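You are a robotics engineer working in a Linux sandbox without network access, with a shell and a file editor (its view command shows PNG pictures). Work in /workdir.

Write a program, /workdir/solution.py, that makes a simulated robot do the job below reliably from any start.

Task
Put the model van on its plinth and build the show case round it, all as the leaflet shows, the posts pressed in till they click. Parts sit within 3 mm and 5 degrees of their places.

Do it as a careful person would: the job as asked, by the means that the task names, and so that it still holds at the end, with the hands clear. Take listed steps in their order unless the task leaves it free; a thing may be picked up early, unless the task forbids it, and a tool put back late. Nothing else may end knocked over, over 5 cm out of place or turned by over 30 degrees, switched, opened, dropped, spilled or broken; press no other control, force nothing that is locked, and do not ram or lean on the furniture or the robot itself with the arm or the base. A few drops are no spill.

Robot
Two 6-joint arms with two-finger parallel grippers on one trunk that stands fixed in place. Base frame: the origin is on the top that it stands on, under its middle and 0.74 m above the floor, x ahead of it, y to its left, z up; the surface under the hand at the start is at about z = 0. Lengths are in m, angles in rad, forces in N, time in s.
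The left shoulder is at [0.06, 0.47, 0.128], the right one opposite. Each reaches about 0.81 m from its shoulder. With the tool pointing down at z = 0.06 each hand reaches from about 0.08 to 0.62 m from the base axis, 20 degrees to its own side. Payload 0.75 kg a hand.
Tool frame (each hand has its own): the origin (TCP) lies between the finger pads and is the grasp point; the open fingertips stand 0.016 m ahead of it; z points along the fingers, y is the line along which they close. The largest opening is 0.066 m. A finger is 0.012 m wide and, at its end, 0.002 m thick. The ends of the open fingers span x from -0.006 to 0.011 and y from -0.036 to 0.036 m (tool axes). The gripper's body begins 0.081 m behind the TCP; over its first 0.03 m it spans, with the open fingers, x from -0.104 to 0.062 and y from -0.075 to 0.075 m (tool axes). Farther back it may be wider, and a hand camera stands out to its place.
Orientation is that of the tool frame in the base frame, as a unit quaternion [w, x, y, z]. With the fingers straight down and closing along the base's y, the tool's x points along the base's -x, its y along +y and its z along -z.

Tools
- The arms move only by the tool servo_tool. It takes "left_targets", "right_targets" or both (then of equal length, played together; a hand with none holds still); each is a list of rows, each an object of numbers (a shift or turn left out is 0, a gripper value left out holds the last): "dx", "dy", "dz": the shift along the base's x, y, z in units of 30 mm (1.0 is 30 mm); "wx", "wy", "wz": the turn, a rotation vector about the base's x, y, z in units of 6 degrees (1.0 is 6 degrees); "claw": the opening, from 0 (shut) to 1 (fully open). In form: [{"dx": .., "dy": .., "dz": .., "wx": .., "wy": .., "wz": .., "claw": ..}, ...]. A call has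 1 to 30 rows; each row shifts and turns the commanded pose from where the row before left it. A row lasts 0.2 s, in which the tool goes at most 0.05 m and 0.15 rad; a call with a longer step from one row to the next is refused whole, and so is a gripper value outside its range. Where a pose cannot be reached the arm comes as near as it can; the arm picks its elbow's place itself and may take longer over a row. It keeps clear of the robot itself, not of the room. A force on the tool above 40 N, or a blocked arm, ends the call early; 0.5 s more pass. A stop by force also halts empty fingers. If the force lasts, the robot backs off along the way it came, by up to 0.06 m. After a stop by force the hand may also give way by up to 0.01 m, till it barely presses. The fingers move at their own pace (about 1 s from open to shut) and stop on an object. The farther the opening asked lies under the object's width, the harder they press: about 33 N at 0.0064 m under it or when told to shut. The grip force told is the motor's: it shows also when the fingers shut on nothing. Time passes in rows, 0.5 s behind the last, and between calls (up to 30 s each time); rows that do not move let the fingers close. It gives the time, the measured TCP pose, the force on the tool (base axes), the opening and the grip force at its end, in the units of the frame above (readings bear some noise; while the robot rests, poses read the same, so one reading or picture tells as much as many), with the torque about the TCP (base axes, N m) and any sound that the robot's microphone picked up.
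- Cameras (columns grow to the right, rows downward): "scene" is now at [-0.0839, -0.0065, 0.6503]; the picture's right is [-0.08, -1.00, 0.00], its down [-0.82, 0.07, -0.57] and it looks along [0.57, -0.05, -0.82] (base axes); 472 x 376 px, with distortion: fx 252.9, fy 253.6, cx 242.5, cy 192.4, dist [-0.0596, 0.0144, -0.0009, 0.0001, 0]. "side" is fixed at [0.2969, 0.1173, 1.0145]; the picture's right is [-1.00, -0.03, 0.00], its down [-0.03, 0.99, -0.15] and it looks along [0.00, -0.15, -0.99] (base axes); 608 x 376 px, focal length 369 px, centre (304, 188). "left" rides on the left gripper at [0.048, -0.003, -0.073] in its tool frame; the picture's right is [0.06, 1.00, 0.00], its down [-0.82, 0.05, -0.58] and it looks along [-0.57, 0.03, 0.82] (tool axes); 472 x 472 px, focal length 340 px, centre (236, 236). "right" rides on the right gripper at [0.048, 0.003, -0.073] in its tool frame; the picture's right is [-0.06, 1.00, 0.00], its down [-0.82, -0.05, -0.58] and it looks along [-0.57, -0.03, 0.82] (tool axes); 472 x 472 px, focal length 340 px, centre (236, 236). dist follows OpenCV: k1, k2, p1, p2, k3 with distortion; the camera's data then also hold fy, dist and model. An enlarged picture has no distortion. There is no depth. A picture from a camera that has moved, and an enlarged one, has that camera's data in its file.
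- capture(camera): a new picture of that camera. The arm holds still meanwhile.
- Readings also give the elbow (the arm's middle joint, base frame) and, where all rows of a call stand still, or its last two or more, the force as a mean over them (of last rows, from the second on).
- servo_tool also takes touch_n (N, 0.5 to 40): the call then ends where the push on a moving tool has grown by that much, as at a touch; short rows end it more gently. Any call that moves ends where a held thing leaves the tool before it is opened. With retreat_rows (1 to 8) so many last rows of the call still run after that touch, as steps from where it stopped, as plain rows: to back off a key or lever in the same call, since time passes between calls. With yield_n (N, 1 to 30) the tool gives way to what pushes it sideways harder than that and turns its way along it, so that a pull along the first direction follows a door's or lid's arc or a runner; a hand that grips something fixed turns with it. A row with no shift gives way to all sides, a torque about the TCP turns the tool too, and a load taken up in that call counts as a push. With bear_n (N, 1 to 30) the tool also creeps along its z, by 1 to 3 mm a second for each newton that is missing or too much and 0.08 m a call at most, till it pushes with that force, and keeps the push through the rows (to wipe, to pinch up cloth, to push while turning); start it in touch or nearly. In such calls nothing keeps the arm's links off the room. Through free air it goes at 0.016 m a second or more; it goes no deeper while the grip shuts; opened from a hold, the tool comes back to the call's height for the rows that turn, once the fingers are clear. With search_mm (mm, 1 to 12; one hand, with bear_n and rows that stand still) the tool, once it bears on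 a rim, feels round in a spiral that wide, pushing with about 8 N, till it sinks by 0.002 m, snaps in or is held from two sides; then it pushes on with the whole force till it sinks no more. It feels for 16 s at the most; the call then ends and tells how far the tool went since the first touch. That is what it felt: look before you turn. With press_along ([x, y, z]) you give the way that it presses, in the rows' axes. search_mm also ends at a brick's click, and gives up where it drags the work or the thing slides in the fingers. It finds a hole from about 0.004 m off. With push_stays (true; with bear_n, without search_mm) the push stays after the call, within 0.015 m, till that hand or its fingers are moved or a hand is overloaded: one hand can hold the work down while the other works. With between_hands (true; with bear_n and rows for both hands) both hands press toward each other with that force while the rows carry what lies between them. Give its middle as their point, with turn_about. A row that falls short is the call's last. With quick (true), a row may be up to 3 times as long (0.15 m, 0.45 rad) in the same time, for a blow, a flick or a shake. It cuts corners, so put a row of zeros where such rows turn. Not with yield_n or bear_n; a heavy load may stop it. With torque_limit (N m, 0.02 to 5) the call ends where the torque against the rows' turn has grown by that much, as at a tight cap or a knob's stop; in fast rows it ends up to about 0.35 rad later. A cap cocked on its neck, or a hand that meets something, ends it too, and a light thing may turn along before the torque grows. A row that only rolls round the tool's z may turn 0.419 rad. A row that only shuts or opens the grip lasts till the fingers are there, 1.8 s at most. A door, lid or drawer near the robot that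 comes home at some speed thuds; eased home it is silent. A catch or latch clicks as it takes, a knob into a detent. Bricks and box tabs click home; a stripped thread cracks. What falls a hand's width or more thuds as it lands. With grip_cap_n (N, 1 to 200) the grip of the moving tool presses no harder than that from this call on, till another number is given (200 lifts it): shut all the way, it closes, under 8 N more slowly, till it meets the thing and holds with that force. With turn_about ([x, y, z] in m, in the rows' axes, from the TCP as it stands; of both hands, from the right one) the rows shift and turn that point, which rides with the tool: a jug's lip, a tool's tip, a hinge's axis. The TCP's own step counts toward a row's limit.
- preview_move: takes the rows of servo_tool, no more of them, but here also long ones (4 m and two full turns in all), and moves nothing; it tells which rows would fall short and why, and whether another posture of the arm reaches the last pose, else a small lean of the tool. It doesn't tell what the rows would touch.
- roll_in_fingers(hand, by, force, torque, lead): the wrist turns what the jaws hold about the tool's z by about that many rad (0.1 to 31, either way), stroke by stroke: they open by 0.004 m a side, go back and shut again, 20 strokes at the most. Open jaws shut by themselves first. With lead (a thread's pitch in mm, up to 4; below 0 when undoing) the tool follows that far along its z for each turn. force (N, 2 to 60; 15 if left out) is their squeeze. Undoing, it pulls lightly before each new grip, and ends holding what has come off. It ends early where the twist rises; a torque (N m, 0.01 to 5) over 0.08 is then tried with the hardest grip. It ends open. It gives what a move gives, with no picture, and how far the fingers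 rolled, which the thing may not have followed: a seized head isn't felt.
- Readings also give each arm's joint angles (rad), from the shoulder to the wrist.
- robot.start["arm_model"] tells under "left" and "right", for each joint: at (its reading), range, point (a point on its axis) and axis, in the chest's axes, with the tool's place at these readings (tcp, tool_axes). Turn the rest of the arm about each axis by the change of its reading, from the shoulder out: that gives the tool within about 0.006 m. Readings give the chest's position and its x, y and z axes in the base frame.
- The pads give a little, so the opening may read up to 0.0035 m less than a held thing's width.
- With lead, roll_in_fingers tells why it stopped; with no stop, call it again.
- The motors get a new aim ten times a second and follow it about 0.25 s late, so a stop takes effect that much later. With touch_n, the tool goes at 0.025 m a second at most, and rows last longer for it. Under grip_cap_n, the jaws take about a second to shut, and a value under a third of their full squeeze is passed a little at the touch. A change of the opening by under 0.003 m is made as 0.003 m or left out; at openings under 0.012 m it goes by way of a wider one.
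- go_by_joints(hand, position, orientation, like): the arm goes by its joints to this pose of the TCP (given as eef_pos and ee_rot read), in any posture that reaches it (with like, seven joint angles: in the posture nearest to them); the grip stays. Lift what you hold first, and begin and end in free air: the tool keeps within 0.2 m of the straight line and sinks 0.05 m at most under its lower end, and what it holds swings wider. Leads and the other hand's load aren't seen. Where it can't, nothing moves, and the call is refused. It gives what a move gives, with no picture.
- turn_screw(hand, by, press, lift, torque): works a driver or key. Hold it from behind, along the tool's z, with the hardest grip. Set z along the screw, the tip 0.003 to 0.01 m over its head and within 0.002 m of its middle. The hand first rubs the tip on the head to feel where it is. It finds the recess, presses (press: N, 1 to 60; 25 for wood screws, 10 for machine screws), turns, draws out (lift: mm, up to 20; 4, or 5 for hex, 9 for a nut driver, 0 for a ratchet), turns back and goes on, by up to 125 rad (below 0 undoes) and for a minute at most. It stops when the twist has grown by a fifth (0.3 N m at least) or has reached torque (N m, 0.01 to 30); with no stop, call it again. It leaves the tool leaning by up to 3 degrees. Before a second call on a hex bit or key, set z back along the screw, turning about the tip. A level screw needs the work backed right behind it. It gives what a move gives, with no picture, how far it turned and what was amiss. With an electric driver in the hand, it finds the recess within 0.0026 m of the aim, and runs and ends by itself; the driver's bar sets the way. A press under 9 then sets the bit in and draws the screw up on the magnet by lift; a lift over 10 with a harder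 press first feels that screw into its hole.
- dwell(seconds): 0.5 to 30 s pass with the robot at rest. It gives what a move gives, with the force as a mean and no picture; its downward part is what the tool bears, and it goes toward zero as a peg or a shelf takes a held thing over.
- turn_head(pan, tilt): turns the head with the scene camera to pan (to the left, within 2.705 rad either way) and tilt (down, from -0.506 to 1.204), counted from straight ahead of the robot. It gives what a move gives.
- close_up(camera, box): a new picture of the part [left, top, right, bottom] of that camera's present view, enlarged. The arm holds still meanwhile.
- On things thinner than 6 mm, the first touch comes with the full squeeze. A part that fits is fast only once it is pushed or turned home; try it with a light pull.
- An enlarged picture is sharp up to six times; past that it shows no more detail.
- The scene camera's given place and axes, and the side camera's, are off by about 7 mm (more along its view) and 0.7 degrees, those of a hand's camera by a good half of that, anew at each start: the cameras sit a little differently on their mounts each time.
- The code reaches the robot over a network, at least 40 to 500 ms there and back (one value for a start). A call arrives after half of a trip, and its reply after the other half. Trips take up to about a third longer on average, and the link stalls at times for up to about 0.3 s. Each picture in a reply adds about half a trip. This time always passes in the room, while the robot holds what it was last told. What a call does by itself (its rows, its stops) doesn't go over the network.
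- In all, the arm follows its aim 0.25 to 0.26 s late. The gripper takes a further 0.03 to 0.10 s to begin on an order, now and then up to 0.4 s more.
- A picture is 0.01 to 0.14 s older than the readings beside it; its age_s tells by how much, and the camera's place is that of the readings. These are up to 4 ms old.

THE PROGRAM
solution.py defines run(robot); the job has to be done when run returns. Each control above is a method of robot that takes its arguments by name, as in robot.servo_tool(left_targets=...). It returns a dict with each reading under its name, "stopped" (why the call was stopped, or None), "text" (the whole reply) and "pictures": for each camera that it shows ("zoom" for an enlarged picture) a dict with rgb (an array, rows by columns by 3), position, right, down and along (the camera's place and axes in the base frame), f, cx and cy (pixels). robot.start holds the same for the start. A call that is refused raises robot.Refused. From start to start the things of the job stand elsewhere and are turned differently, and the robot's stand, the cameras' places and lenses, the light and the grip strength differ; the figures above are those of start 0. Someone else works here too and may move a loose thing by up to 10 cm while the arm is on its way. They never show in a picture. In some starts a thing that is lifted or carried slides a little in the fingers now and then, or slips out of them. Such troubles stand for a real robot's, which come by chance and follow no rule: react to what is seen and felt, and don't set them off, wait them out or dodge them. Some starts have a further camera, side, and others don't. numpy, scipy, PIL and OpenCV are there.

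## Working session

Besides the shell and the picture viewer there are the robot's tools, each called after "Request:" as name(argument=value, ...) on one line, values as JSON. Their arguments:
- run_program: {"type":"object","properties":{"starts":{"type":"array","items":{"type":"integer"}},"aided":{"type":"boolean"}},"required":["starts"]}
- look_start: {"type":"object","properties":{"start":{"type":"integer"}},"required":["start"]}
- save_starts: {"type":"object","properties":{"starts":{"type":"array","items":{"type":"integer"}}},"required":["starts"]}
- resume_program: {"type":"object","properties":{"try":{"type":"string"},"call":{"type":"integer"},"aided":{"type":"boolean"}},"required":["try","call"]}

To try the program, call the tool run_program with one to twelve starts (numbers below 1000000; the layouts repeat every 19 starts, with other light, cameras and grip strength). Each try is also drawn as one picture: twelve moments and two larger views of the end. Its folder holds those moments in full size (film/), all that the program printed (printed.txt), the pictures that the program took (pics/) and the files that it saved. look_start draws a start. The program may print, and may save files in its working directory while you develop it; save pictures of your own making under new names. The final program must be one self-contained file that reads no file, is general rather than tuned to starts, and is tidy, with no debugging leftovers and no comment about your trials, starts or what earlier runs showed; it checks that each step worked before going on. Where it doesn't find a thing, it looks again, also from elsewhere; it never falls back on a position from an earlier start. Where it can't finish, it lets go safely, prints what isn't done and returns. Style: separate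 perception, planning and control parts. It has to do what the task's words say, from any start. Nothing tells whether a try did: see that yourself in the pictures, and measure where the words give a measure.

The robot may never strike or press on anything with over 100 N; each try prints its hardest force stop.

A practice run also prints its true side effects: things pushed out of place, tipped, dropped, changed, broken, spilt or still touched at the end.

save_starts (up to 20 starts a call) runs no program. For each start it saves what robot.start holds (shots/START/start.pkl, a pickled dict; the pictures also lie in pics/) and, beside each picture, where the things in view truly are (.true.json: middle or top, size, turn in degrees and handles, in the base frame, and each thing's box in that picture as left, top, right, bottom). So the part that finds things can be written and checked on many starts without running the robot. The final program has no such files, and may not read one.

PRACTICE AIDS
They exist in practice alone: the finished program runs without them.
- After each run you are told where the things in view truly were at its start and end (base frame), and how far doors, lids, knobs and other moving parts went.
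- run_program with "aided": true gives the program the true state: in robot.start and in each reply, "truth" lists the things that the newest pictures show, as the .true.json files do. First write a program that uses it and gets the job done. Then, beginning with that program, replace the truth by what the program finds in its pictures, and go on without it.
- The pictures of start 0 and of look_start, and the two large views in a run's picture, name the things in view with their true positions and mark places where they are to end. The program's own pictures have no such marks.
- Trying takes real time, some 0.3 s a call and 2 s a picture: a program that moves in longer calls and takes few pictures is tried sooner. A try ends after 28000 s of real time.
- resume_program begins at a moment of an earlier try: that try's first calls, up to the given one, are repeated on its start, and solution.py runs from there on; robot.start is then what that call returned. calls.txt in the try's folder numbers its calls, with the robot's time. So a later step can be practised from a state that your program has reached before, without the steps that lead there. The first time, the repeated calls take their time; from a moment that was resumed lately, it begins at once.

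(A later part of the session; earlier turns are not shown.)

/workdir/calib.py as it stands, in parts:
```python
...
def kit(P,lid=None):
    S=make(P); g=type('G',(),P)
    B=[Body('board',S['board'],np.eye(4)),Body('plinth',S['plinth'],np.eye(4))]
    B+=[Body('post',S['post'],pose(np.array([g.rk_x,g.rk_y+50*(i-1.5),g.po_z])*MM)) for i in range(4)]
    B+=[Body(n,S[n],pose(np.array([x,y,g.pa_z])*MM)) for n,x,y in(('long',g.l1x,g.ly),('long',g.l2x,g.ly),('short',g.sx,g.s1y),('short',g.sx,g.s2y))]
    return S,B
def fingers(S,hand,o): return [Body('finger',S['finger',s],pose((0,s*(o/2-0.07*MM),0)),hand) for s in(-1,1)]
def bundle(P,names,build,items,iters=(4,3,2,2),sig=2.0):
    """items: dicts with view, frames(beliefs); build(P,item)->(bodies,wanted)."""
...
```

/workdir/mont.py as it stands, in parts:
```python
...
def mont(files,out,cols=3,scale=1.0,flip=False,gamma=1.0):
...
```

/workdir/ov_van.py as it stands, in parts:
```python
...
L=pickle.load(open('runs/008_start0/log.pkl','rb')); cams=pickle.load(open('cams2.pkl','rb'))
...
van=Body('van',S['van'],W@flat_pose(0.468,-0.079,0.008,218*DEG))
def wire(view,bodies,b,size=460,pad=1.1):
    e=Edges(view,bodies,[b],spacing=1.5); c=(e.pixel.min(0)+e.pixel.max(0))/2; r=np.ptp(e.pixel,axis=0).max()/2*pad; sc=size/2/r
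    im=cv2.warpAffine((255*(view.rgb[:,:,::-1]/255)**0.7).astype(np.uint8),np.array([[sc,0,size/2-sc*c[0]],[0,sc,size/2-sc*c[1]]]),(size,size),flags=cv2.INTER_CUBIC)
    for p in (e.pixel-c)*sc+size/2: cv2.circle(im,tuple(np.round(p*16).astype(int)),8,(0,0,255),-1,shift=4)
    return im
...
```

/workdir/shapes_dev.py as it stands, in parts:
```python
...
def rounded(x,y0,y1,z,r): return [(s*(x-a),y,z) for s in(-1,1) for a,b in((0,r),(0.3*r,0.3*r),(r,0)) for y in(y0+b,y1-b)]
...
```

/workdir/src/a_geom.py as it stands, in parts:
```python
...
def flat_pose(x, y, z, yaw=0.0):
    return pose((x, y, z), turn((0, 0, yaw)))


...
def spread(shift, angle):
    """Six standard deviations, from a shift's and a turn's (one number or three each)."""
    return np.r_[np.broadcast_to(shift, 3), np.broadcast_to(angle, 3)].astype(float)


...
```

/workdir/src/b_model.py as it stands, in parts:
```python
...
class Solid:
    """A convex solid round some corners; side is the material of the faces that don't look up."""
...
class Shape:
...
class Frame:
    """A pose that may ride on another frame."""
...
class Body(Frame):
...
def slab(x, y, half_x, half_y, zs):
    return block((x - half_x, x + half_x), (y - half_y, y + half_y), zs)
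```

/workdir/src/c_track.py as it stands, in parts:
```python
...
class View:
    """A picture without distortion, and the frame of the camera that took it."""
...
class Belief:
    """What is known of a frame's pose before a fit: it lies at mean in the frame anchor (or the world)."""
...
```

```bash
cd /workdir && cat shapes_dev.py calib.py dev.py ov_van.py mont.py
```

```text
P=dict(mat_x=145,mat_y=370,mat_cx=20,mat_z=8,pl_x=59,pl_y=94,pl_z=28,so_x=45,so_y=80,so_h=7.6,wh_x=18.5,wh_y0=-34,wh_y1=34,wh_hx=5,wh_hy=8,
 rk_x=90,rk_y=236,rk_hx=13,rk_hy=90,rk_z=21,pr_hx=7.5,pr_e=7,pr_z=21,
 po_h=7,po_c=3.25,po_g=2,po_f=3.25,po_fz=4,po_l=72,po_z=9,
 pl_h=76,ps_h=41,pa_l=61,pa_t=1.5,pa_f=4,pa_z=9,
 l1x=30,l2x=115,ly=-236,sx=-58,s1y=-178,s2y=-300,
 li_x=56,li_y=91,li_z=10,li_wx=35,li_wy=70,kn_r=8,kn_z0=20,kn_z1=30,
 f_xa=8,f_xb=-1.8,f_z=14.3,f_t=1.5,f_xc=30,f_g1=5,f_xd=-20,f_g2=5,f_xe=30,f_w=25)
P.update(mat_x=144.8,mat_y=369.7,pl_x=58.9,pl_y=93.9,so_h=7.55,rk_hx=13.95,rk_hy=91.9,rk_z=19,pr_hx=8.92,pr_e=6.45,po_h=6.88,pl_h=75.4,ps_h=40.4,pa_l=60.4,pa_t=1.47,pa_f=4.2)
P.update(v_x=21.5,v_y0=-57,v_y1=58,v_z0=6,v_z1=25,v_zb=24,v_r=2,v_yb=55,c_x0=21,c_x1=18,c_y0=-56,c_y1=28,c_y2=-53,c_y3=18,c_z=47,c_r=3,w_y0=-35,w_y1=35,w_r=9.5,w_z=9.5,w_x=24,h_r=6)
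def rounded(x,y0,y1,z,r): return [(s*(x-a),y,z) for s in(-1,1) for a,b in((0,r),(0.3*r,0.3*r),(r,0)) for y in(y0+b,y1-b)]
def make(P):
    g=type('G',(),P)
    S={}
    so=[Solid(slab(g.mat_cx,0,g.mat_x,g.mat_y,(0,g.mat_z)),'mat','rim'),Solid(slab(g.rk_x,g.rk_y,g.rk_hx,g.rk_hy,(8,g.rk_z)),'beech','beech side')]
    for x,y,h in ((g.l1x,g.ly,g.pl_h),(g.l2x,g.ly,g.pl_h),(g.sx,g.s1y,g.ps_h),(g.sx,g.s2y,g.ps_h)):
        so.append(Solid(slab(x,y,g.pr_hx,h+g.pr_e,(8,g.pr_z)),'beech','beech side'))
    S['board']=Shape(so)
    so=[Solid(slab(0,0,g.pl_x,g.pl_y,(8,g.pl_z)),'walnut','walnut side')]
    for a in(-1,1):
        for b in(-1,1): so.append(Solid(slab(a*g.so_x,b*g.so_y,g.so_h,g.so_h,(g.pl_z-1,g.pl_z+0.002)),'hole'))
    S['plinth']=Shape(so)
    so=[Solid(slab(0,0,g.po_c,g.po_c,(0,g.po_l)),'post')]
    for a in(-1,1):
        for b in(-1,1): so.append(Solid(np.vstack([block((a*g.po_g,a*g.po_h),(b*g.po_g,b*g.po_h),(0,g.po_l-g.po_fz)),block((a*g.po_f,a*g.po_h),(b*g.po_f,b*g.po_h),(g.po_l,))]),'post'))
    S['post']=Shape(so)
    for n,h in(('long',g.pl_h),('short',g.ps_h)):
        t=(-g.pa_t,g.pa_t)
        S[n]=Shape([Solid(block(t,ys,zs),'frame') for ys,zs in (((-h,h),(0,g.pa_f)),((-h,h),(g.pa_l-g.pa_f,g.pa_l)),((-h,-h+g.pa_f),(0,g.pa_l)),((h-g.pa_f,h),(0,g.pa_l)))])
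    ring=[(g.kn_r*np.cos(a),g.kn_r*np.sin(a),z) for a in np.arange(16)*np.pi/8 for z in(g.kn_z0,g.kn_z1)]
    S['lid']=Shape([Solid(slab(0,0,g.li_x,g.li_y,(0,g.li_z)),'walnut','walnut side'),Solid(slab(0,0,g.li_wx,g.li_wy,(g.li_z-1,g.li_z+0.002)),'glass'),Solid(np.array(ring)*MM,'brass')])
    for s in(-1,1):
        tip=np.array([(7.9,0,14.4),(-2.04,0,14.4),(7.9,1.7,14.4),(-2.04,1.7,14.4)])*MM*[1,s,1]
        base=np.array([(31.5,6.6,-50),(-25.65,6.6,-50),(20.35,30.8,-50),(-14.5,30.8,-50)])*MM*[1,s,1]
        S['finger',s]=Shape([Solid(np.vstack([tip,tip+1.27*(base-tip)]),'finger',traced=False)],[tip[:2],(tip[1],tip[1]+0.6*(base[1]-tip[1])),(tip[2],tip[2]+0.4*(base[2]-tip[2]))])
    r=g.v_r; low=rounded(g.v_x,g.v_y0,g.v_y1,g.v_z0,r)+rounded(g.v_x,g.v_y0,g.v_y1,g.v_z1-r,r)+rounded(g.v_x-0.6*r,g.v_y0+0.6*r,g.v_y1-0.6*r,g.v_z1,r)
    r=g.c_r; cab=rounded(g.c_x0,g.c_y0,g.c_y1,g.v_z1,r)+rounded(g.c_x1,g.c_y2,g.c_y3,g.c_z-0.7*r,r)+rounded(g.c_x1-0.7*r,g.c_y2+0.7*r,g.c_y3-0.7*r,g.c_z,r)
    so=[Solid(np.array(low)*MM,'teal'),Solid(np.array(cab)*MM,'cream')]
    for s in(-1,1):
        for y in(g.w_y0,g.w_y1):
            for rad,xs,m in((g.w_r,(g.w_x-7,g.w_x),'tyre'),(g.h_r,(g.w_x-1,g.w_x+0.01),'hub')):
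                so.append(Solid(np.array([(s*x,y+rad*np.cos(a),g.w_z+rad*np.sin(a)) for x in xs for a in np.arange(12)*np.pi/6])*MM,m))
    S['van']=Shape(so)
    return S
import pickle,sys,time
exec(open('src/a_geom.py').read()+open('src/b_model.py').read()+open('src/c_track.py').read())
exec(open('shapes_dev.py').read())
from mont import mont
np.set_printoptions(suppress=True,linewidth=200,precision=2)
def readpose(r,h):
    q=r[h+'_ee_rot']; return pose(r[h+'_eef_pos'],Rotation.from_quat([*q[1:],q[0]]).as_matrix())
def draw(fit,k=0,sc=2,g=0.7):
    e=fit.edges[k]; im=(255*(e.view.rgb[:,:,::-1]/255)**g).astype(np.uint8); im=cv2.resize(im,None,fx=sc,fy=sc,interpolation=cv2.INTER_CUBIC)
    for p,m,q in zip(e.pixel,e.misses(),e.quality):
        c=(0,255,0) if abs(m)<0.5 else (0,255,255) if abs(m)<1.2 else (0,0,255)
        if q<0.1: c=(255,0,255)
        cv2.circle(im,tuple(np.round(((p+0.5)*sc-0.5)*16).astype(int)),16 if sc>1 else 8,c,-1,shift=4)
    return im
def kit(P,lid=None):
    S=make(P); g=type('G',(),P)
    B=[Body('board',S['board'],np.eye(4)),Body('plinth',S['plinth'],np.eye(4))]
    B+=[Body('post',S['post'],pose(np.array([g.rk_x,g.rk_y+50*(i-1.5),g.po_z])*MM)) for i in range(4)]
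    B+=[Body(n,S[n],pose(np.array([x,y,g.pa_z])*MM)) for n,x,y in(('long',g.l1x,g.ly),('long',g.l2x,g.ly),('short',g.sx,g.s1y),('short',g.sx,g.s2y))]
    return S,B
def fingers(S,hand,o): return [Body('finger',S['finger',s],pose((0,s*(o/2-0.07*MM),0)),hand) for s in(-1,1)]
def bundle(P,names,build,items,iters=(4,3,2,2),sig=2.0):
    """items: dicts with view, frames(beliefs); build(P,item)->(bodies,wanted)."""
    P=dict(P)
    for reach in iters:
        H=np.eye(len(names))/sig**2; g=np.zeros(len(names)); ag=[]
        for it in items:
            bodies,wanted=build(P,it)
            f=Fit(it['views'],bodies,wanted,it['beliefs']).refine((reach,)); it['fit']=f; ag.append(f.agreement()[0])
            A,_=f.prior(); Hc=A.T@A; gc=np.zeros(len(Hc)); Hx=np.zeros((len(Hc),len(names))); Hp=np.zeros((len(names),)*2); gp=np.zeros(len(names))
            alt=[build({**P,n:P[n]+0.01},it)[0] for n in names]
            for e in f.edges:
                if not len(e.body): continue
                base=np.concatenate([apply(b.T,b.shape.lines) for b in bodies]); st=np.cumsum([0]+[len(b.shape.lines) for b in bodies]); li=st[e.body]+e.line%1000
                sh=np.linalg.norm(e.world-base[li,0],axis=1)/np.linalg.norm(base[li,1]-base[li,0],axis=1)
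                Jp=np.zeros((len(li),len(names)))
                for k,bb in enumerate(alt):
                    a=np.concatenate([apply(b.T,b.shape.lines) for b in bb]); assert a.shape==base.shape,names[k]
                    w=a[li,0]+sh[:,None]*(a[li,1]-a[li,0]); Jp[:,k]=((e.view.pixels(apply(inverse(e.view.camera.T),w))-e.pixel)*e.normal).sum(1)/0.01
                w=f.weights(e,reach*0.6); Jc=e.slopes(f.free)
                Hx+=Jc.T@(Jp*w[:,None]); Hp+=Jp.T@(Jp*w[:,None]); gp+=Jp.T@(w*e.misses()); Hc+=Jc.T@(Jc*w[:,None]); gc+=Jc.T@(w*e.misses())
            Ci=np.linalg.inv(Hc); H+=Hp-Hx.T@Ci@Hx; g+=gp-Hx.T@Ci@gc
        d=np.linalg.solve(H,g)
        for n,v in zip(names,d): P[n]=round(P[n]+v,3)
        print(reach,'agree',np.mean(ag).round(3))
    sd=np.sqrt(np.diag(np.linalg.inv(H))); print(', '.join(f'{n}={P[n]:.2f}({s:.2f})' for n,s in zip(names,sd)))
    return P
import functools
_make=make
@functools.lru_cache(200)
def _mk(k): return _make(dict(k))
def make(P): return _mk(tuple(P.items()))
import numpy as np, pickle, time
from scipy.spatial.transform import Rotation as Rot
def quat2R(q): return Rot.from_quat([q[1],q[2],q[3],q[0]]).as_matrix()
def rv(v): return Rot.from_rotvec(v).as_matrix()
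def vr(R): return Rot.from_matrix(R).as_rotvec()
DOWN=np.diag([-1.,1,-1])
def down(yaw=0,pitch=0): return rv([0,0,np.radians(yaw)])@rv([0,np.radians(pitch),0])@DOWN
class Bot:
    def __init__(s,robot):
        s.r=robot; s.last=robot.start; s.n=0; s.log=[]
        s.cmd={h:s.pose(h) for h in('left','right')}
    def pose(s,h): return np.array(s.last[h+'_eef_pos']),quat2R(s.last[h+'_ee_rot'])
    def rows(s,h,rows,**kw):
        s.last=s.r.servo_tool(**{h+'_targets':rows},**kw)
        return s.last
    def go(s,h,p,R=None,claw=None,step=0.03,rstep=0.12,hold=1,**kw):
        p0,R0=s.pose(h)
        if R is None: R=R0
        d=np.array(p)-p0; w=vr(R@R0.T)
        n=int(max(1,np.ceil(np.linalg.norm(d)/step),np.ceil(np.linalg.norm(w)/rstep)))
        row=dict(zip(('dx','dy','dz'),map(float,d/n/0.03))); row.update(zip(('wx','wy','wz'),map(float,w/n/np.radians(6))))
        if claw is not None: row['claw']=claw
        return s.rows(h,[row]*n+[{'dx':0}]*hold,**kw)
    def show(s,h,tag=''):
        r=s.last
        print(tag,h,'t',r['t'],r[h+'_eef_pos'],np.round(np.degrees(vr(quat2R(r[h+'_ee_rot'])@DOWN.T)),1),'F',r[h+'_wrist_force'],'T',r[h+'_torque'],'o',r[h+'_opening'],r[h+'_grip_force'],r['stopped'],[l for l in r['text'].split('\n') if not l.startswith(('t:','left_','right_','chest','head','left joints','right joints'))])
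    def cap(s,c,tag=None):
        r=s.r.capture(camera=c); p=r['pictures'][c]
        s.log.append(dict(tag=tag,cam=c,pic=p,read={k:v for k,v in s.last.items() if k not in('pictures','text','truth')},truth=r.get('truth')))
        return p
    def zoom(s,c,box,tag=None):
        r=s.r.close_up(camera=c,box=[int(round(b)) for b in box]); p=r['pictures']['zoom']
        s.log.append(dict(tag=tag,cam=c,pic=p,box=box,read={k:v for k,v in s.last.items() if k not in('pictures','text','truth')},truth=r.get('truth')))
        return p
    def zoom_at(s,c,pic,X,z,tag=None):
        u=proj(pic,X); H,W=pic['rgb'].shape[:2]; w=W/z/2; h=H/z/2
        u0=np.clip(u[0],w,W-w); v0=np.clip(u[1],h,H-h)
        return s.zoom(c,[u0-w,v0-h,u0+w,v0+h],tag)
    def save(s): pickle.dump(s.log,open('log.pkl','wb'))
def proj(p,X):
    d=np.array(X)-p['position']; z=d@p['along']
    return np.array([p['cx']+p['f']*(d@p['right'])/z, p['cy']+p['f']*(d@p['down'])/z])

class Kin:
    J=[0,1,3,4,5,6]
    def __init__(s,m,chest=(0,0,0.128)):
        s.at=np.array(m['at'])[s.J]; s.pt=np.array(m['point'])[s.J]+chest; a=np.array(m['axis'])[s.J]; s.ax=a/np.linalg.norm(a,axis=1)[:,None]
        s.range=np.array(m['range'])[s.J]; s.tcp=np.array(m['tcp'])+chest
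        U,_,V=np.linalg.svd(np.array(m['tool_axes']).T); s.R=U@V
    def fk(s,q):
        R=np.eye(3); t=np.zeros(3); P=[];A=[]
        for i in range(6):
            P.append(R@s.pt[i]+t); A.append(R@s.ax[i])
            Q=rv(s.ax[i]*(q[i]-s.at[i])); t=t+R@(s.pt[i]-Q@s.pt[i]); R=R@Q
        p=R@s.tcp+t; P=np.array(P);A=np.array(A)
        return p,R@s.R,np.vstack([np.cross(A,p-P).T,A.T])
    def ik(s,p,R,q):
        q=np.array(q,float)
        for i in range(60):
            p0,R0,J=s.fk(q); e=np.r_[p-p0,vr(R@R0.T)]
            if np.abs(e).max()<1e-7: break
            d=np.linalg.solve(J.T@J+1e-6*np.eye(6),J.T@e); q+=d*min(1,0.3/np.abs(d).max())
        return q,np.abs(e).max()
class Bot2(Bot):
    def __init__(s,robot):
        super().__init__(robot); s.k={h:Kin(robot.start['arm_model'][h]) for h in('left','right')}
    def go(s,h,p,R=None,claw=None,step=0.03,rstep=0.12,hold=1,**kw):
        p0,R0=s.cmd[h]
        if R is None: R=R0
        d=np.array(p)-p0; w=vr(R@R0.T)
        n=int(max(1,np.ceil(np.linalg.norm(d)/step),np.ceil(np.linalg.norm(w)/rstep)))
        row=dict(zip(('dx','dy','dz'),map(float,d/n/0.03))); row.update(zip(('wx','wy','wz'),map(float,w/n/np.radians(6))))
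        if claw is not None: row['claw']=claw
        s.cmd[h]=(np.array(p,float),R)
        return s.rows(h,[row]*n+[{'dx':0}]*hold,**kw)
    def q(s,h): return np.array(s.last[h+'_joint angles'])[Kin.J]
    def err(s,h,tag=''):
        p,R=s.pose(h); k=s.k[h]; q,_=k.ik(p,R,s.q(h)); qc,_=k.ik(*s.cmd[h],q); J=k.fk(q)[2]
        tau=J.T@np.r_[s.last[h+'_wrist_force'],s.last[h+'_torque']]
        np.set_printoptions(suppress=True,linewidth=200)
        print(tag,'t',s.last['t'],'p',np.round(p*1e3,1),'e',np.round((p-s.cmd[h][0])*1e3,1),'dq',np.round((qc-q)*1e3,1),'tau',np.round(tau,2),s.last['stopped'] or '')
    def qfine(s,h):
        k=s.k[h]; q=s.q(h); p,R=s.pose(h); p0,R0,J=k.fk(q)
        W=np.r_[[1/0.05e-3]*3,[1/0.8e-3]*3]; e=np.r_[p-p0,vr(R@R0.T)]
        A=np.vstack([J*W[:,None],np.eye(6)/0.3e-3]); return q+np.linalg.lstsq(A,np.r_[e*W,np.zeros(6)],rcond=None)[0]
    def path(s,h,poses,claw=None,**kw):
        rows=[]; p0,R0=s.cmd[h]
        for p,R in poses:
            rows.append(dict(zip(('dx','dy','dz','wx','wy','wz'),map(float,np.r_[(p-p0)/0.03,vr(R@R0.T)/np.radians(6)])))); p0,R0=p,R
        if claw is not None: rows[0]['claw']=claw
        s.cmd[h]=(p0,R0); return s.rows(h,rows,**kw)
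exec(open('calib.py').read())
L=pickle.load(open('runs/008_start0/log.pkl','rb')); cams=pickle.load(open('cams2.pkl','rb'))
W=pose((-0.338,0.02,0)); S,B=kit(P)
van=Body('van',S['van'],W@flat_pose(0.468,-0.079,0.008,218*DEG))
def wire(view,bodies,b,size=460,pad=1.1):
    e=Edges(view,bodies,[b],spacing=1.5); c=(e.pixel.min(0)+e.pixel.max(0))/2; r=np.ptp(e.pixel,axis=0).max()/2*pad; sc=size/2/r
    im=cv2.warpAffine((255*(view.rgb[:,:,::-1]/255)**0.7).astype(np.uint8),np.array([[sc,0,size/2-sc*c[0]],[0,sc,size/2-sc*c[1]]]),(size,size),flags=cv2.INTER_CUBIC)
    for p in (e.pixel-c)*sc+size/2: cv2.circle(im,tuple(np.round(p*16).astype(int)),8,(0,0,255),-1,shift=4)
    return im
if __name__=='__main__':
  o=[]
  for i in (5,36,37,38,39,40,24,25):
    v=View(L[i]['pic'],Frame(cams['sc'] if i<7 else cams[i][1])); o.append(wire(v,B+[van],van))
  mont(o,'pics/m.png',4)
import sys,cv2,numpy as np
def mont(files,out,cols=3,scale=1.0,flip=False,gamma=1.0):
    ims=[cv2.imread(f) if isinstance(f,str) else f for f in files]
    if flip: ims=[i[::-1,::-1] for i in ims]
    h=max(i.shape[0] for i in ims); w=max(i.shape[1] for i in ims)
    o=[]
    for k,i in enumerate(ims):
        c=np.zeros((h,w,3),np.uint8); c[:i.shape[0],:i.shape[1]]=i
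        if gamma!=1: c=(255*(c/255.)**gamma).astype(np.uint8)
        c=cv2.resize(c,None,fx=scale,fy=scale,interpolation=cv2.INTER_AREA if scale<1 else cv2.INTER_CUBIC)
        if isinstance(files[k],str): cv2.putText(c,files[k].split('/')[-1][:-4],(2,12),0,0.45,(0,255,255),1)
        o.append(c)
    cols=min(cols,len(o))
    while len(o)%cols: o.append(o[0]*0)
    cv2.imwrite(out,np.vstack([np.hstack(o[i:i+cols]) for i in range(0,len(o),cols)]))
if __name__=='__main__':
    import argparse
    a=argparse.ArgumentParser(); a.add_argument('f',nargs='+'); a.add_argument('-c',type=int,default=3); a.add_argument('-s',type=float,default=1); a.add_argument('-r',action='store_true'); a.add_argument('-g',type=float,default=1); a.add_argument('-o',default='pics/m.png')
    x=a.parse_args(); mont(x.f,x.o,x.c,x.s,x.r,x.g)
```

View /workdir/start0/pics/000_scene.png

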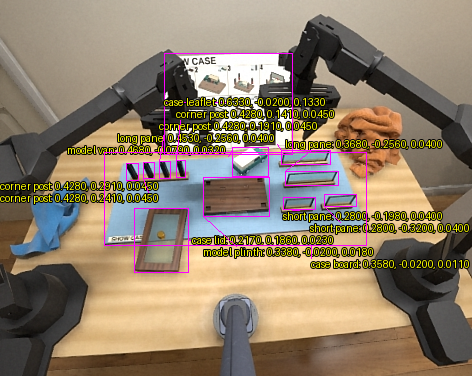

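```bash
cd /workdir && cat solution.py && ls runs/008_start0 runs/008_start0/pics | head -80 && cat cal_b2.py cal_arm.py cal_f.py
```

```text
import sys; sys.path.insert(0,'/workdir')
from dev import *
def tool(yaw,tilt): # tilt>0: fingers lean away from the camera side
    return rv([0,0,np.radians(yaw)])@rv([0,-np.radians(tilt),0])@DOWN
def run(robot):
    b=Bot2(robot)
    for a in b.cmd: b.cmd[a]=(b.cmd[a][0],DOWN)
    b.go('left',[0.28,0.33,0.2],down()); b.go('right',[0.25,-0.35,0.22],down())
    robot.turn_head(pan=0,tilt=0.98)
    p=b.cap('scene','sc')
    for X,z in (([0.338,-0.02,0.028],6),([0.338,-0.02,0.028],3),([0.40,0.2,0.04],3),([0.35,-0.25,0.04],3),([0.468,-0.079,0.03],6),([0.217,0.186,0.02],4)):
        b.zoom_at('scene',p,X,z,'sc')
    for h,s in(('left',1),('right',-1)):
        b.go(h,[0.12,0.16*s,0.2],down(0))
        b.go(h,[0.12,0.16*s,0.10],down(0))
        for c in (1,0.7,0.4,0.2,0,1):
            b.go(h,b.cmd[h][0],claw=c,hold=4); b.cap(h,'fing')
        b.go(h,[0.12,0.16*s,0.2],down(0))
        V=[([0.30,0.02,0.14],0,0),([0.30,0.03,0.14],-90,0),([0.34,0.0,0.16],-90,30),([0.3,0.0,0.17],-45,20),([0.36,0.2,0.15],0,0),([0.33,0.2,0.15],0,25),([0.42,0.12,0.14],90,0),([0.36,0.14,0.14],180,0),([0.3,0.15,0.15],90,0),([0.2,0.15,0.15],0,0),([0.24,0.2,0.13],-90,0),([0.42,0.0,0.15],-90,30),([0.4,-0.02,0.15],-45,35)]
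        if h=='right': V=[([0.30,-0.06,0.14],0,0),([0.30,-0.07,0.14],90,0),([0.34,-0.04,0.16],90,30),([0.3,-0.04,0.17],45,20),([0.42,-0.079,0.12],0,0),([0.45,-0.11,0.12],90,10),([0.44,-0.1,0.11],128,0),([0.45,-0.1,0.11],38,0),([0.43,-0.1,0.12],-52,0),([0.33,-0.256,0.14],0,0),([0.25,-0.256,0.14],0,0),([0.36,-0.3,0.14],90,0),([0.33,-0.24,0.14],-90,0),([0.40,-0.256,0.15],-60,0)]
        for P,y,t in V:
            R=tool(y,t); p0,R0=b.cmd[h]
            b.go(h,P,R,hold=2); b.cap(h,'view')
        b.go(h,[0.25,0.33*s,0.2],down())
    b.go('left',[0.25,0.1,0.13],down(-90),claw=0.2)
    p=b.cap('scene','grip'); b.zoom_at('scene',p,[0.25,0.1,0.2],2.5,'grip')
    b.go('right',[0.27,-0.14,0.12],tool(90,55)); b.cap('right','grip')
    b.go('left',[0.25,0.1,0.13],down(0)); b.cap('right','grip')
    b.go('left',[0.25,0.1,0.13],down(-179)); b.cap('right','grip')
    b.go('left',[0.25,0.1,0.13],down(-90)); b.cap('right','grip')
    b.save()
runs/008_start0:
calls.txt
film
film.png
log.pkl
pics
printed.txt
solution.py

runs/008_start0/pics:
000_left.json
000_left.png
000_right.json
000_right.png
000_scene.json
000_scene.png
000_side.json
000_side.png
005_scene.json
005_scene.png
006_zoom.json
006_zoom.png
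007_zoom.json
007_zoom.png
008_zoom.json
008_zoom.png
009_zoom.json
009_zoom.png
010_zoom.json
010_zoom.png
011_zoom.json
011_zoom.png
016_left.json
016_left.png
018_left.json
018_left.png
021_left.json
021_left.png
023_left.json
023_left.png
025_left.json
025_left.png
028_left.json
028_left.png
031_left.json
031_left.png
034_left.json
034_left.png
037_left.json
037_left.png
039_left.json
039_left.png
042_left.json
042_left.png
044_left.json
044_left.png
047_left.json
047_left.png
049_left.json
049_left.png
052_left.json
052_left.png
054_left.json
054_left.png
057_left.json
057_left.png
059_left.json
059_left.png
062_left.json
062_left.png
068_right.json
068_right.png
071_right.json
071_right.png
073_right.json
073_right.png
075_right.json
075_right.png
078_right.json
078_right.png
exec(open('calib.py').read())
L=pickle.load(open('runs/008_start0/log.pkl','rb')); cams=pickle.load(open('cams.pkl','rb'))
W=pose((-0.338,0.02,0))
van=Body('van',Shape([Solid(slab(0,0,26,62,(0,48)),'hidden')]),W@flat_pose(0.468,-0.079,0.008,218*DEG))
lid=Body('lid',Shape([Solid(slab(0,0,58,93,(0,12)),'hidden')]),W@flat_pose(0.217,0.186,0.008,85*DEG))
items=[]; sc=Frame(cams[2][0]); items.append(dict(views=[View(L[i]['pic'],sc) for i in range(1,7)],beliefs=[Belief(sc,spread(7*MM,1*DEG))],hand=None))
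for i,(T,C) in cams.items():
    if L[i]['cam']=='scene' or i==23: continue
    fr=Frame(T); items.append(dict(i=i,views=[View(L[i]['pic'],Frame(inverse(T)@C,fr))],beliefs=[Belief(fr,spread(8*MM,2.5*DEG))],hand=fr))
def build(P,it):
    S,B=kit(P); return B+[van,lid]+(fingers(S,it['hand'],0.066) if it['hand'] else []),B
P.update(rk_hx=14,rk_hy=92,rk_z=19,pr_hx=9,pr_e=6.5)
names='mat_x mat_y mat_cx mat_z pl_x pl_y so_h so_x so_y rk_hx rk_hy rk_z pr_hx pr_e pr_z po_h po_c po_f po_l pl_h ps_h pa_l pa_t pa_f'.split()
P=bundle(P,names,build,items,iters=(5,4,3,2,2,2))
pickle.dump({it['i']:(it['hand'].T,it['views'][0].camera.T) for it in items[1:]}|{'sc':sc.T},open('cams2.pkl','wb'))
0 and mont([draw(items[k]['fit'],sc=2) for k in (6,-3)],'pics/m.png',2)
exec(open('calib.py').read())
from scipy.optimize import least_squares
L=pickle.load(open('runs/008_start0/log.pkl','rb')); cams=pickle.load(open('cams2.pkl','rb')); st=pickle.load(open('shots/0/start.pkl','rb'))
W=pose((-0.338,0.02,0))
for h in('left','right'):
    k=Kinematics(st['arm_model'][h],np.array([0,0,0.128])); D=[]
    for i in cams:
        if i=='sc' or L[i]['cam']!=h: continue
        r=L[i]['read']; T=readpose(r,h); q=k.solve(T,np.array(r[h+'_joint angles'])[k.JOINTS]); D.append((q,inverse(T)@stated_camera(L[i]['pic']),cams[i][1]))
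    for mode in(0,1):
        def res(x,raw=False):
            o=[]
            for q,M,C in D:
                T,pts,ax=k.chain(q); lev=lambda j,p:np.cross(p-pts[j],[0,0,-1])@ax[j]
                grip=T[:3,3]-0.11*T[:3,2]
                tau=np.array([0]+[lev(j,grip)+(lev(j,pts[3])*0.8 if j<3 else 0)+(lev(j,pts[2]) if j<2 else 0) for j in range(1,6)])
                o.append(gap(C,W@k.chain(q+x[:6]*DEG+mode*x[12:18]*DEG*tau/np.array([1,1,.5,.1,.1,.1]))[0]@M@local_step(x[6:12]*[MM,MM,MM,DEG,DEG,DEG]))/[MM,MM,MM,DEG,DEG,DEG])
            if raw: return np.array(o)
            return np.r_[(np.array(o)/[.3,.3,.3,.1,.1,.1]).ravel(),x[:6]/3,x[6:9]/3,x[9:12]/.4,x[12:]/2]
        x=least_squares(res,np.zeros(18),loss='soft_l1').x; print(h,mode,x); print(res(x,True).std(0))
    print(res(x,True))
exec(open('calib.py').read())
from scipy.optimize import least_squares
L=pickle.load(open('runs/008_start0/log.pkl','rb'))
# finger silhouettes: far edge, tip edge, outer ridge, by hand-seeded line search
def lines(p,s,o):
    xa,xb,z,t,xd,g2,xe,w=p
    c=np.array([[(xb,0,z),(xd,g2,-50)],[(xa,0,z),(xb,0,z)],[(xa,t,z),(xe,w,-50)]])*MM
    c[...,1]+=o/2; c[...,1]*=s; return c
idx={'left':[7,8,9,10],'right':[26,27,28,29]}
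C0={h:inverse(readpose(L[i[0]]['read'],h))@stated_camera(L[i[0]]['pic']) for h,i in idx.items()}
x=np.r_[8,-1.8,14.3,1.5,-20,5,25,25,np.zeros(14)]
def cam(x,h): d=x[8:14] if h=='left' else x[14:20]; return nudged(C0[h],d*[MM,MM,MM,DEG,DEG,DEG])
def seg(x,h,i,s): return View(L[i]['pic'],None).pixels(apply(inverse(cam(x,h)),lines(x[:8],s,L[i]['read'][h+'_opening']+x[20 if h=='left' else 21]*MM)))
for reach,far in ((10,0.15),(8,0.3),(8,0.5),(4,0.6),(2,0.6),(2,0.6)):
    M=[]
    for h in idx:
        for i in idx[h]:
            v=View(L[i]['pic'],None)
            for s in(-1,1):
                for k,(a,b) in enumerate(seg(x,h,i,s)):
                    d=(b-a)/norm(b-a); n=np.array([-d[1],d[0]])*s*(1,1,-1)[k]
                    ts=np.arange(4,min(norm(b-a)*(far*0.6 if k==2 else far if k==0 else 1)-3,300),3.); pts=a+ts[:,None]*d; pts=pts[v.shows(pts,6)]
                    if not len(pts): continue
                    off=np.arange(-reach,reach+.01,0.25); c=v.colours(pts[:,None]+off[:,None]*n).mean(2); r=gaussian_filter1d(c,3,order=1,axis=1); bi=r.argmax(1)
                    ok=r.max(1)>1.5
                    if ok.any(): M.append((h,i,s,k,(pts+off[bi][:,None]*n)[ok]))
    def res(x):
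        o=[]
        for h,i,s,k,pts in M:
            a,b=seg(x,h,i,s)[k]; d=(b-a)/norm(b-a); o.append((pts-a)@[-d[1],d[0]])
        return np.r_[np.concatenate(o),x[8:20]/np.tile([2,2,2,.3,.3,.3],2)*2,x[20:]/0.3]
    r=least_squares(res,x,loss='soft_l1',f_scale=0.3); x=r.x; print(reach,len(r.fun),np.median(abs(r.fun)),x)
```

View /workdir/pics/m.png

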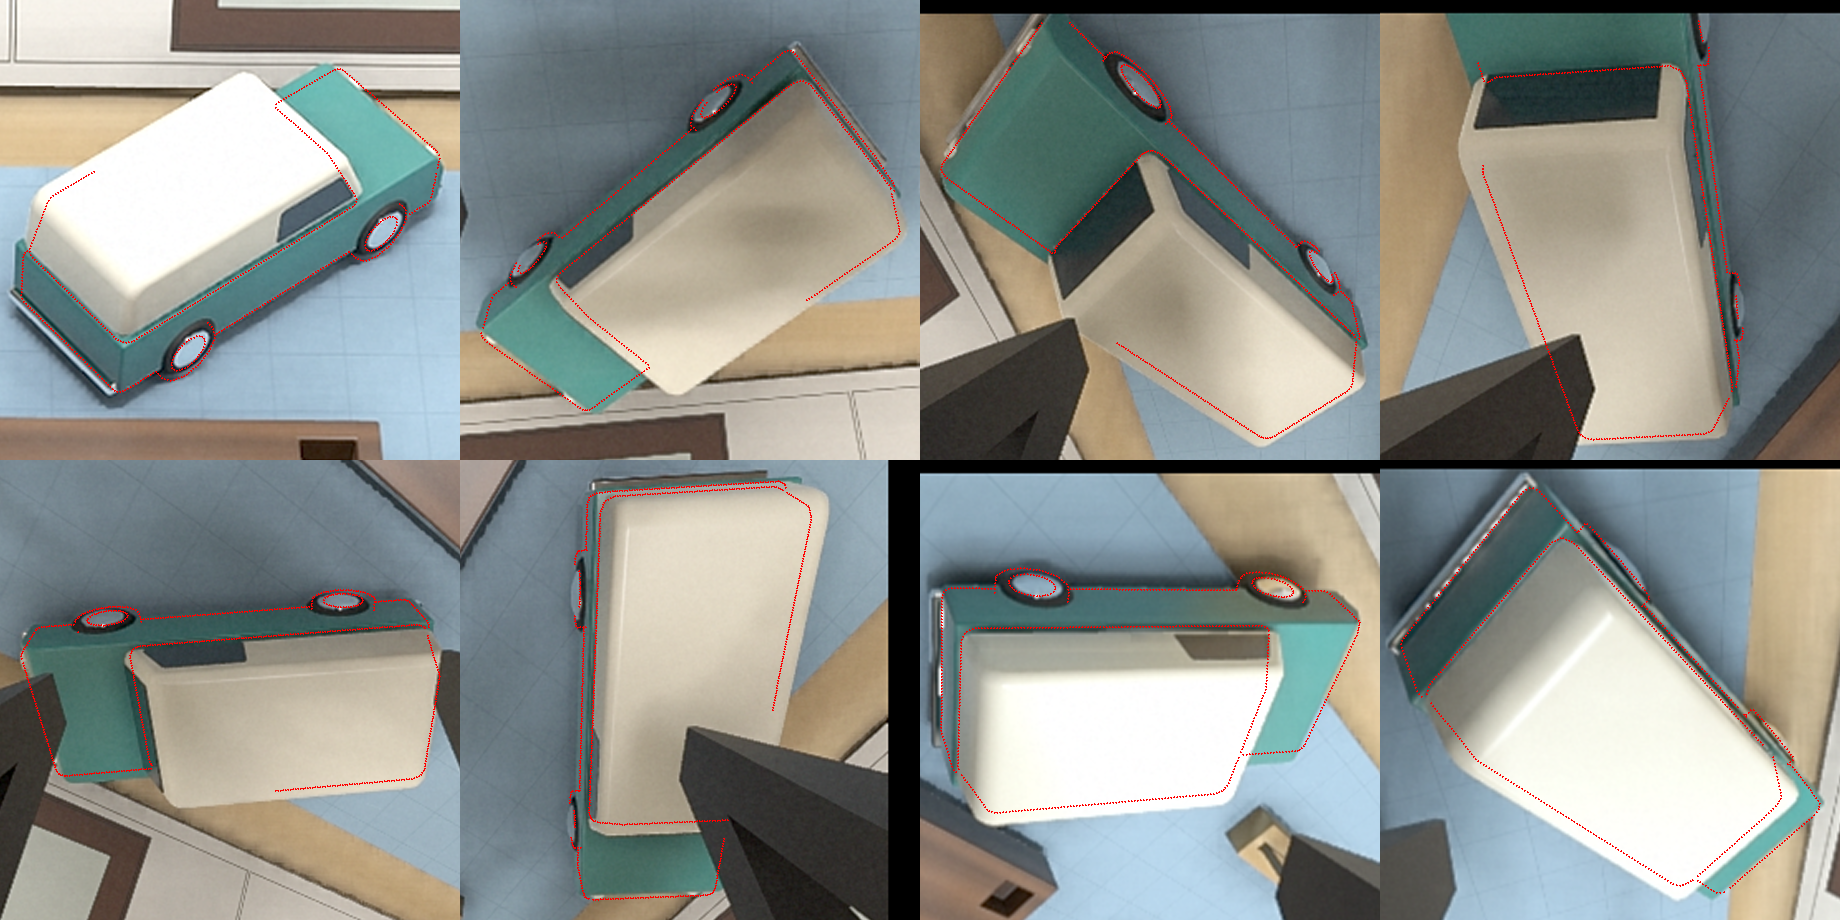

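```bash
cd /workdir && python - <<'E'
import re
s=open('shapes_dev.py').read()
s=s.replace("def rounded(","P.update(v_x=22,c_x1=19.5,c_y2=-54.5,c_y3=22,c_z=47,w_r=9,w_z=9,vx=0,vy=0,vyaw=0,ws_x=17,ws_z0=27,ws_z1=43,sw_y0=2,sw_z0=29,sw_z1=42,sw_m=3,b_x=21,b_z0=6,b_z1=10,b_y0=-60.5,b_y1=60.5)\ndef rounded(")
s=s.replace("""    S['van']=Shape(so)
""","""    def on(z): return (z-g.v_z1)/(g.c_z-0.7*g.c_r-g.v_z1)
    fy=lambda z: g.c_y1+on(z)*(g.c_y3-g.c_y1); sx=lambda z: g.c_x0+on(z)*(g.c_x1-g.c_x0)
    so.append(Solid(np.array([(s*g.ws_x,fy(z)+d,z) for s in(-1,1) for z in(g.ws_z0,g.ws_z1) for d in(-1,0.01)])*MM,'tyre'))
    for s in(-1,1): so.append(Solid(np.array([(s*(sx(z)+d),y,z) for z in(g.sw_z0,g.sw_z1) for y in(g.sw_y0,fy(z)-g.sw_m) for d in(-1,0.01)])*MM,'tyre'))
    so+= [Solid(slab(0,y,g.b_x,2,(g.b_z0,g.b_z1)),'hidden') for y in(g.b_y0+2,g.b_y1-2)]
    S['van']=Shape(so)
""")
open('shapes_dev.py','w').write(s)
E
cat > cal_van.py <<'E'
exec(open('ov_van.py').read().split("if __name__")[0])
idx=(5,36,37,38,39,40,24,25)
items=[]
V0=van.T
for i in idx:
    fr=Frame(cams['sc'] if i<7 else cams[i][1]); items.append(dict(views=[View(L[i]['pic'],fr)],beliefs=[Belief(fr,spread(0.15*MM,0.04*DEG))],i=i))
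def build(P,it):
    S,B=kit(P); v=Body('van',S['van'],V0@flat_pose(P['vx']*MM,P['vy']*MM,0,P['vyaw']*DEG))
    f=fingers(S,Frame(cams[it['i']][0]),0.066) if it['i']>7 else []
    return B+[v]+f,[v]
names='vx vy vyaw v_x v_y0 v_y1 v_z0 v_z1 c_x0 c_x1 c_y0 c_y1 c_y2 c_y3 c_z w_y1 w_r w_z w_x h_r ws_x ws_z0 ws_z1 sw_y0 sw_z0 sw_z1 sw_m'.split()
P=bundle(P,names,build,items,iters=(8,8,6,5,4,3,2,2))
o=[]
for it in items:
    b,w=build(P,it); o.append(wire(it['views'][0],b,w[0]))
mont(o,'pics/m.png',4)
E
python cal_van.py
```

```text
8 agree 0.381
8 agree 0.655
6 agree 0.758
5 agree 0.801
4 agree 0.808
3 agree 0.806
2 agree 0.806
2 agree 0.797
vx=-0.10(0.08), vy=1.43(0.08), vyaw=-0.18(0.02), v_x=23.12(0.04), v_y0=-59.28(0.06), v_y1=52.84(0.08), v_z0=8.19(0.32), v_z1=27.70(0.12), c_x0=21.38(0.03), c_x1=21.54(0.04), c_y0=-58.39(0.05), c_y1=28.04(0.06), c_y2=-55.62(0.07), c_y3=20.10(0.08), c_z=46.47(0.13), w_y1=35.16(0.06), w_r=8.89(0.04), w_z=9.39(0.13), w_x=23.98(0.04), h_r=6.29(0.03), ws_x=17.54(0.06), ws_z0=25.70(2.00), ws_z1=42.16(0.14), sw_y0=-0.59(0.32), sw_z0=29.33(2.00), sw_z1=41.48(0.15), sw_m=4.89(0.07)
```

View /workdir/pics/m.png

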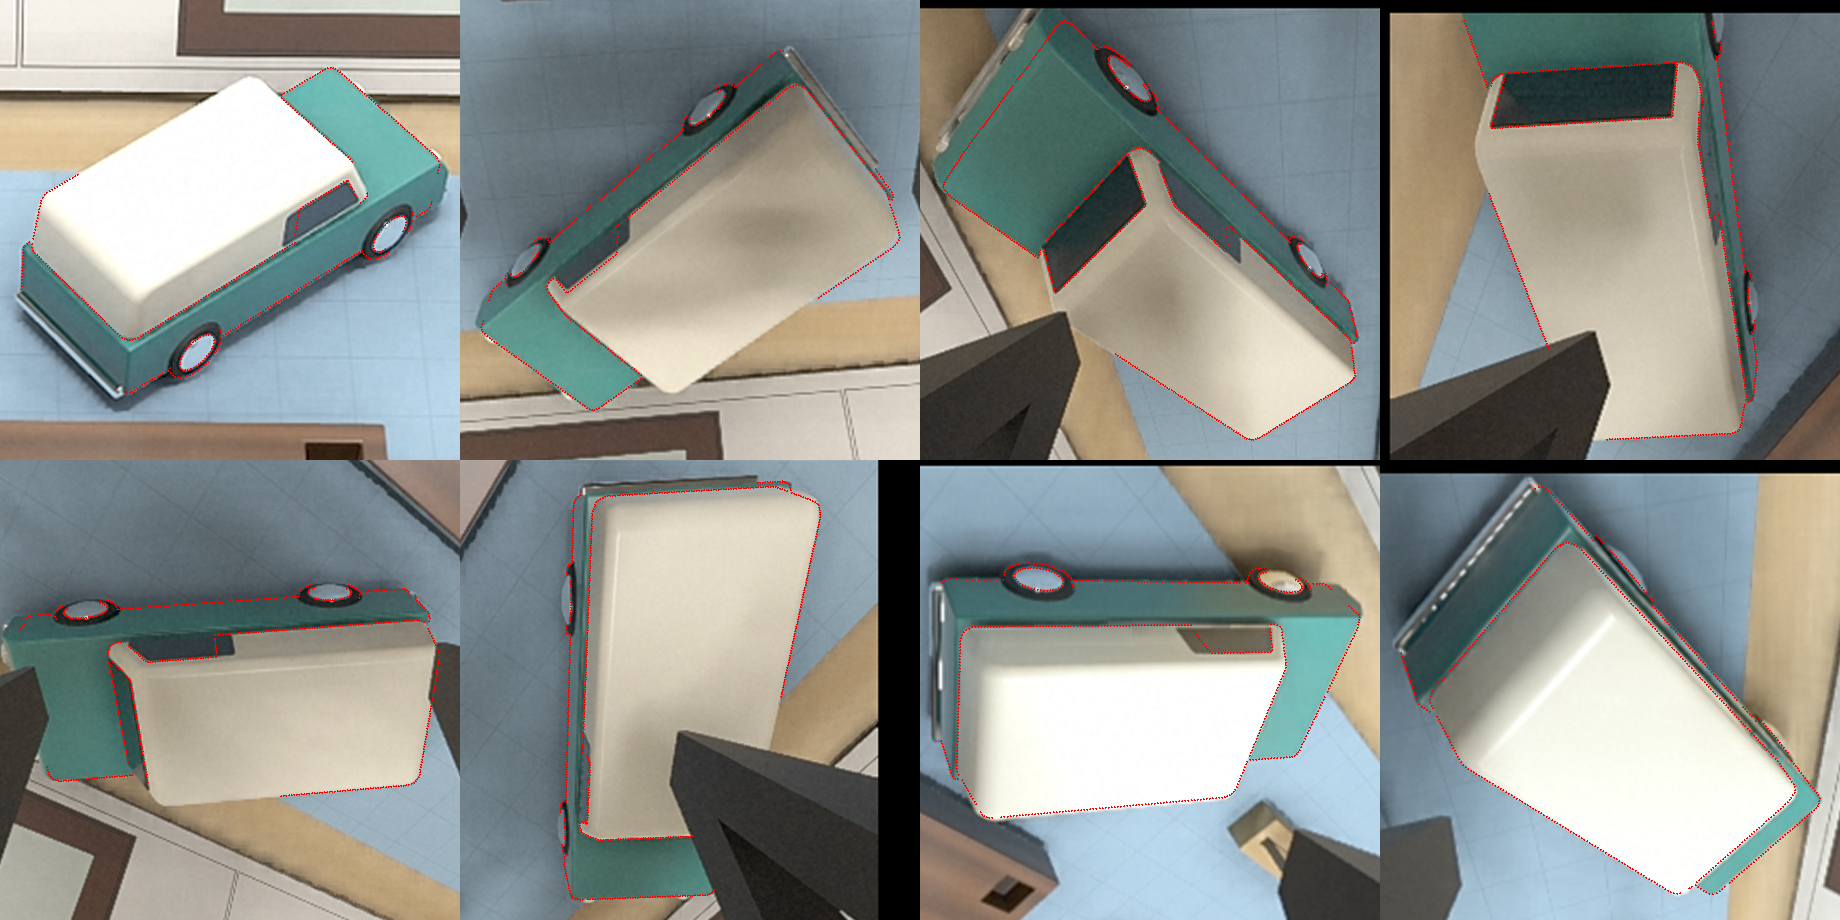

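```bash
cd /workdir && python - <<'E'
s=open('shapes_dev.py').read()
s=s.replace("def rounded(","P.update(vx=-0.1,vy=1.43,vyaw=-0.18,v_x=23.1,v_y0=-59.3,v_y1=58,v_y2=54,v_zb=22,v_z0=8,v_z1=27.7,c_x0=21.4,c_x1=21.45,c_y0=-58.4,c_y1=28,c_y2=-55.6,c_y3=20.1,c_z=46.5,w_r=8.9,w_z=9.4,h_r=6.3,ws_x=17.5,ws_z0=27,ws_z1=42.2,sw_y0=-5,sw_z0=30,sw_z1=41.5,sw_m=4.9,b_y0=-62,b_y1=61,b_z0=7,b_z1=12)\ndef rounded(")
s=s.replace("rounded(g.v_x,g.v_y0,g.v_y1,g.v_z1-r,r)+rounded(g.v_x-0.6*r,g.v_y0+0.6*r,g.v_y1-0.6*r,g.v_z1,r)","rounded(g.v_x,g.v_y0,g.v_y1,g.v_zb,r)+rounded(g.v_x,g.v_y0,g.v_y2,g.v_z1,r)")
open('shapes_dev.py','w').write(s)
s=open('cal_van.py').read().replace("v_y1 v_z0","v_y1 v_y2 v_zb v_z0").replace("(8,8,6,5,4,3,2,2)","(6,5,4,3,2,2)")
s+='''
o=[cv2.resize((255*(L[i]['pic']['rgb'][:,:,::-1]/255)**0.7).astype(np.uint8),None,fx=1,fy=1) for i in(6,13,22,23)]
mont(o,'pics/m2.png',4)
'''
open('cal_van.py','w').write(s)
E
python cal_van.py
```

```text
6 agree 0.713
5 agree 0.737
4 agree 0.748
3 agree 0.753
2 agree 0.769
2 agree 0.767
vx=-0.38(0.08), vy=1.36(0.08), vyaw=-0.14(0.02), v_x=22.81(0.06), v_y0=-59.21(0.07), v_y1=57.71(0.14), v_y2=49.16(0.38), v_zb=23.28(0.25), v_z0=7.69(0.26), v_z1=27.99(0.13), c_x0=21.47(0.03), c_x1=21.57(0.04), c_y0=-58.40(0.05), c_y1=28.12(0.06), c_y2=-55.58(0.07), c_y3=20.09(0.08), c_z=46.47(0.13), w_y1=35.24(0.06), w_r=9.10(0.03), w_z=9.35(0.14), w_x=23.92(0.04), h_r=6.29(0.03), ws_x=17.59(0.05), ws_z0=27.00(2.00), ws_z1=42.09(0.13), sw_y0=-5.07(0.07), sw_z0=29.54(2.00), sw_z1=41.51(0.15), sw_m=4.94(0.07)
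```

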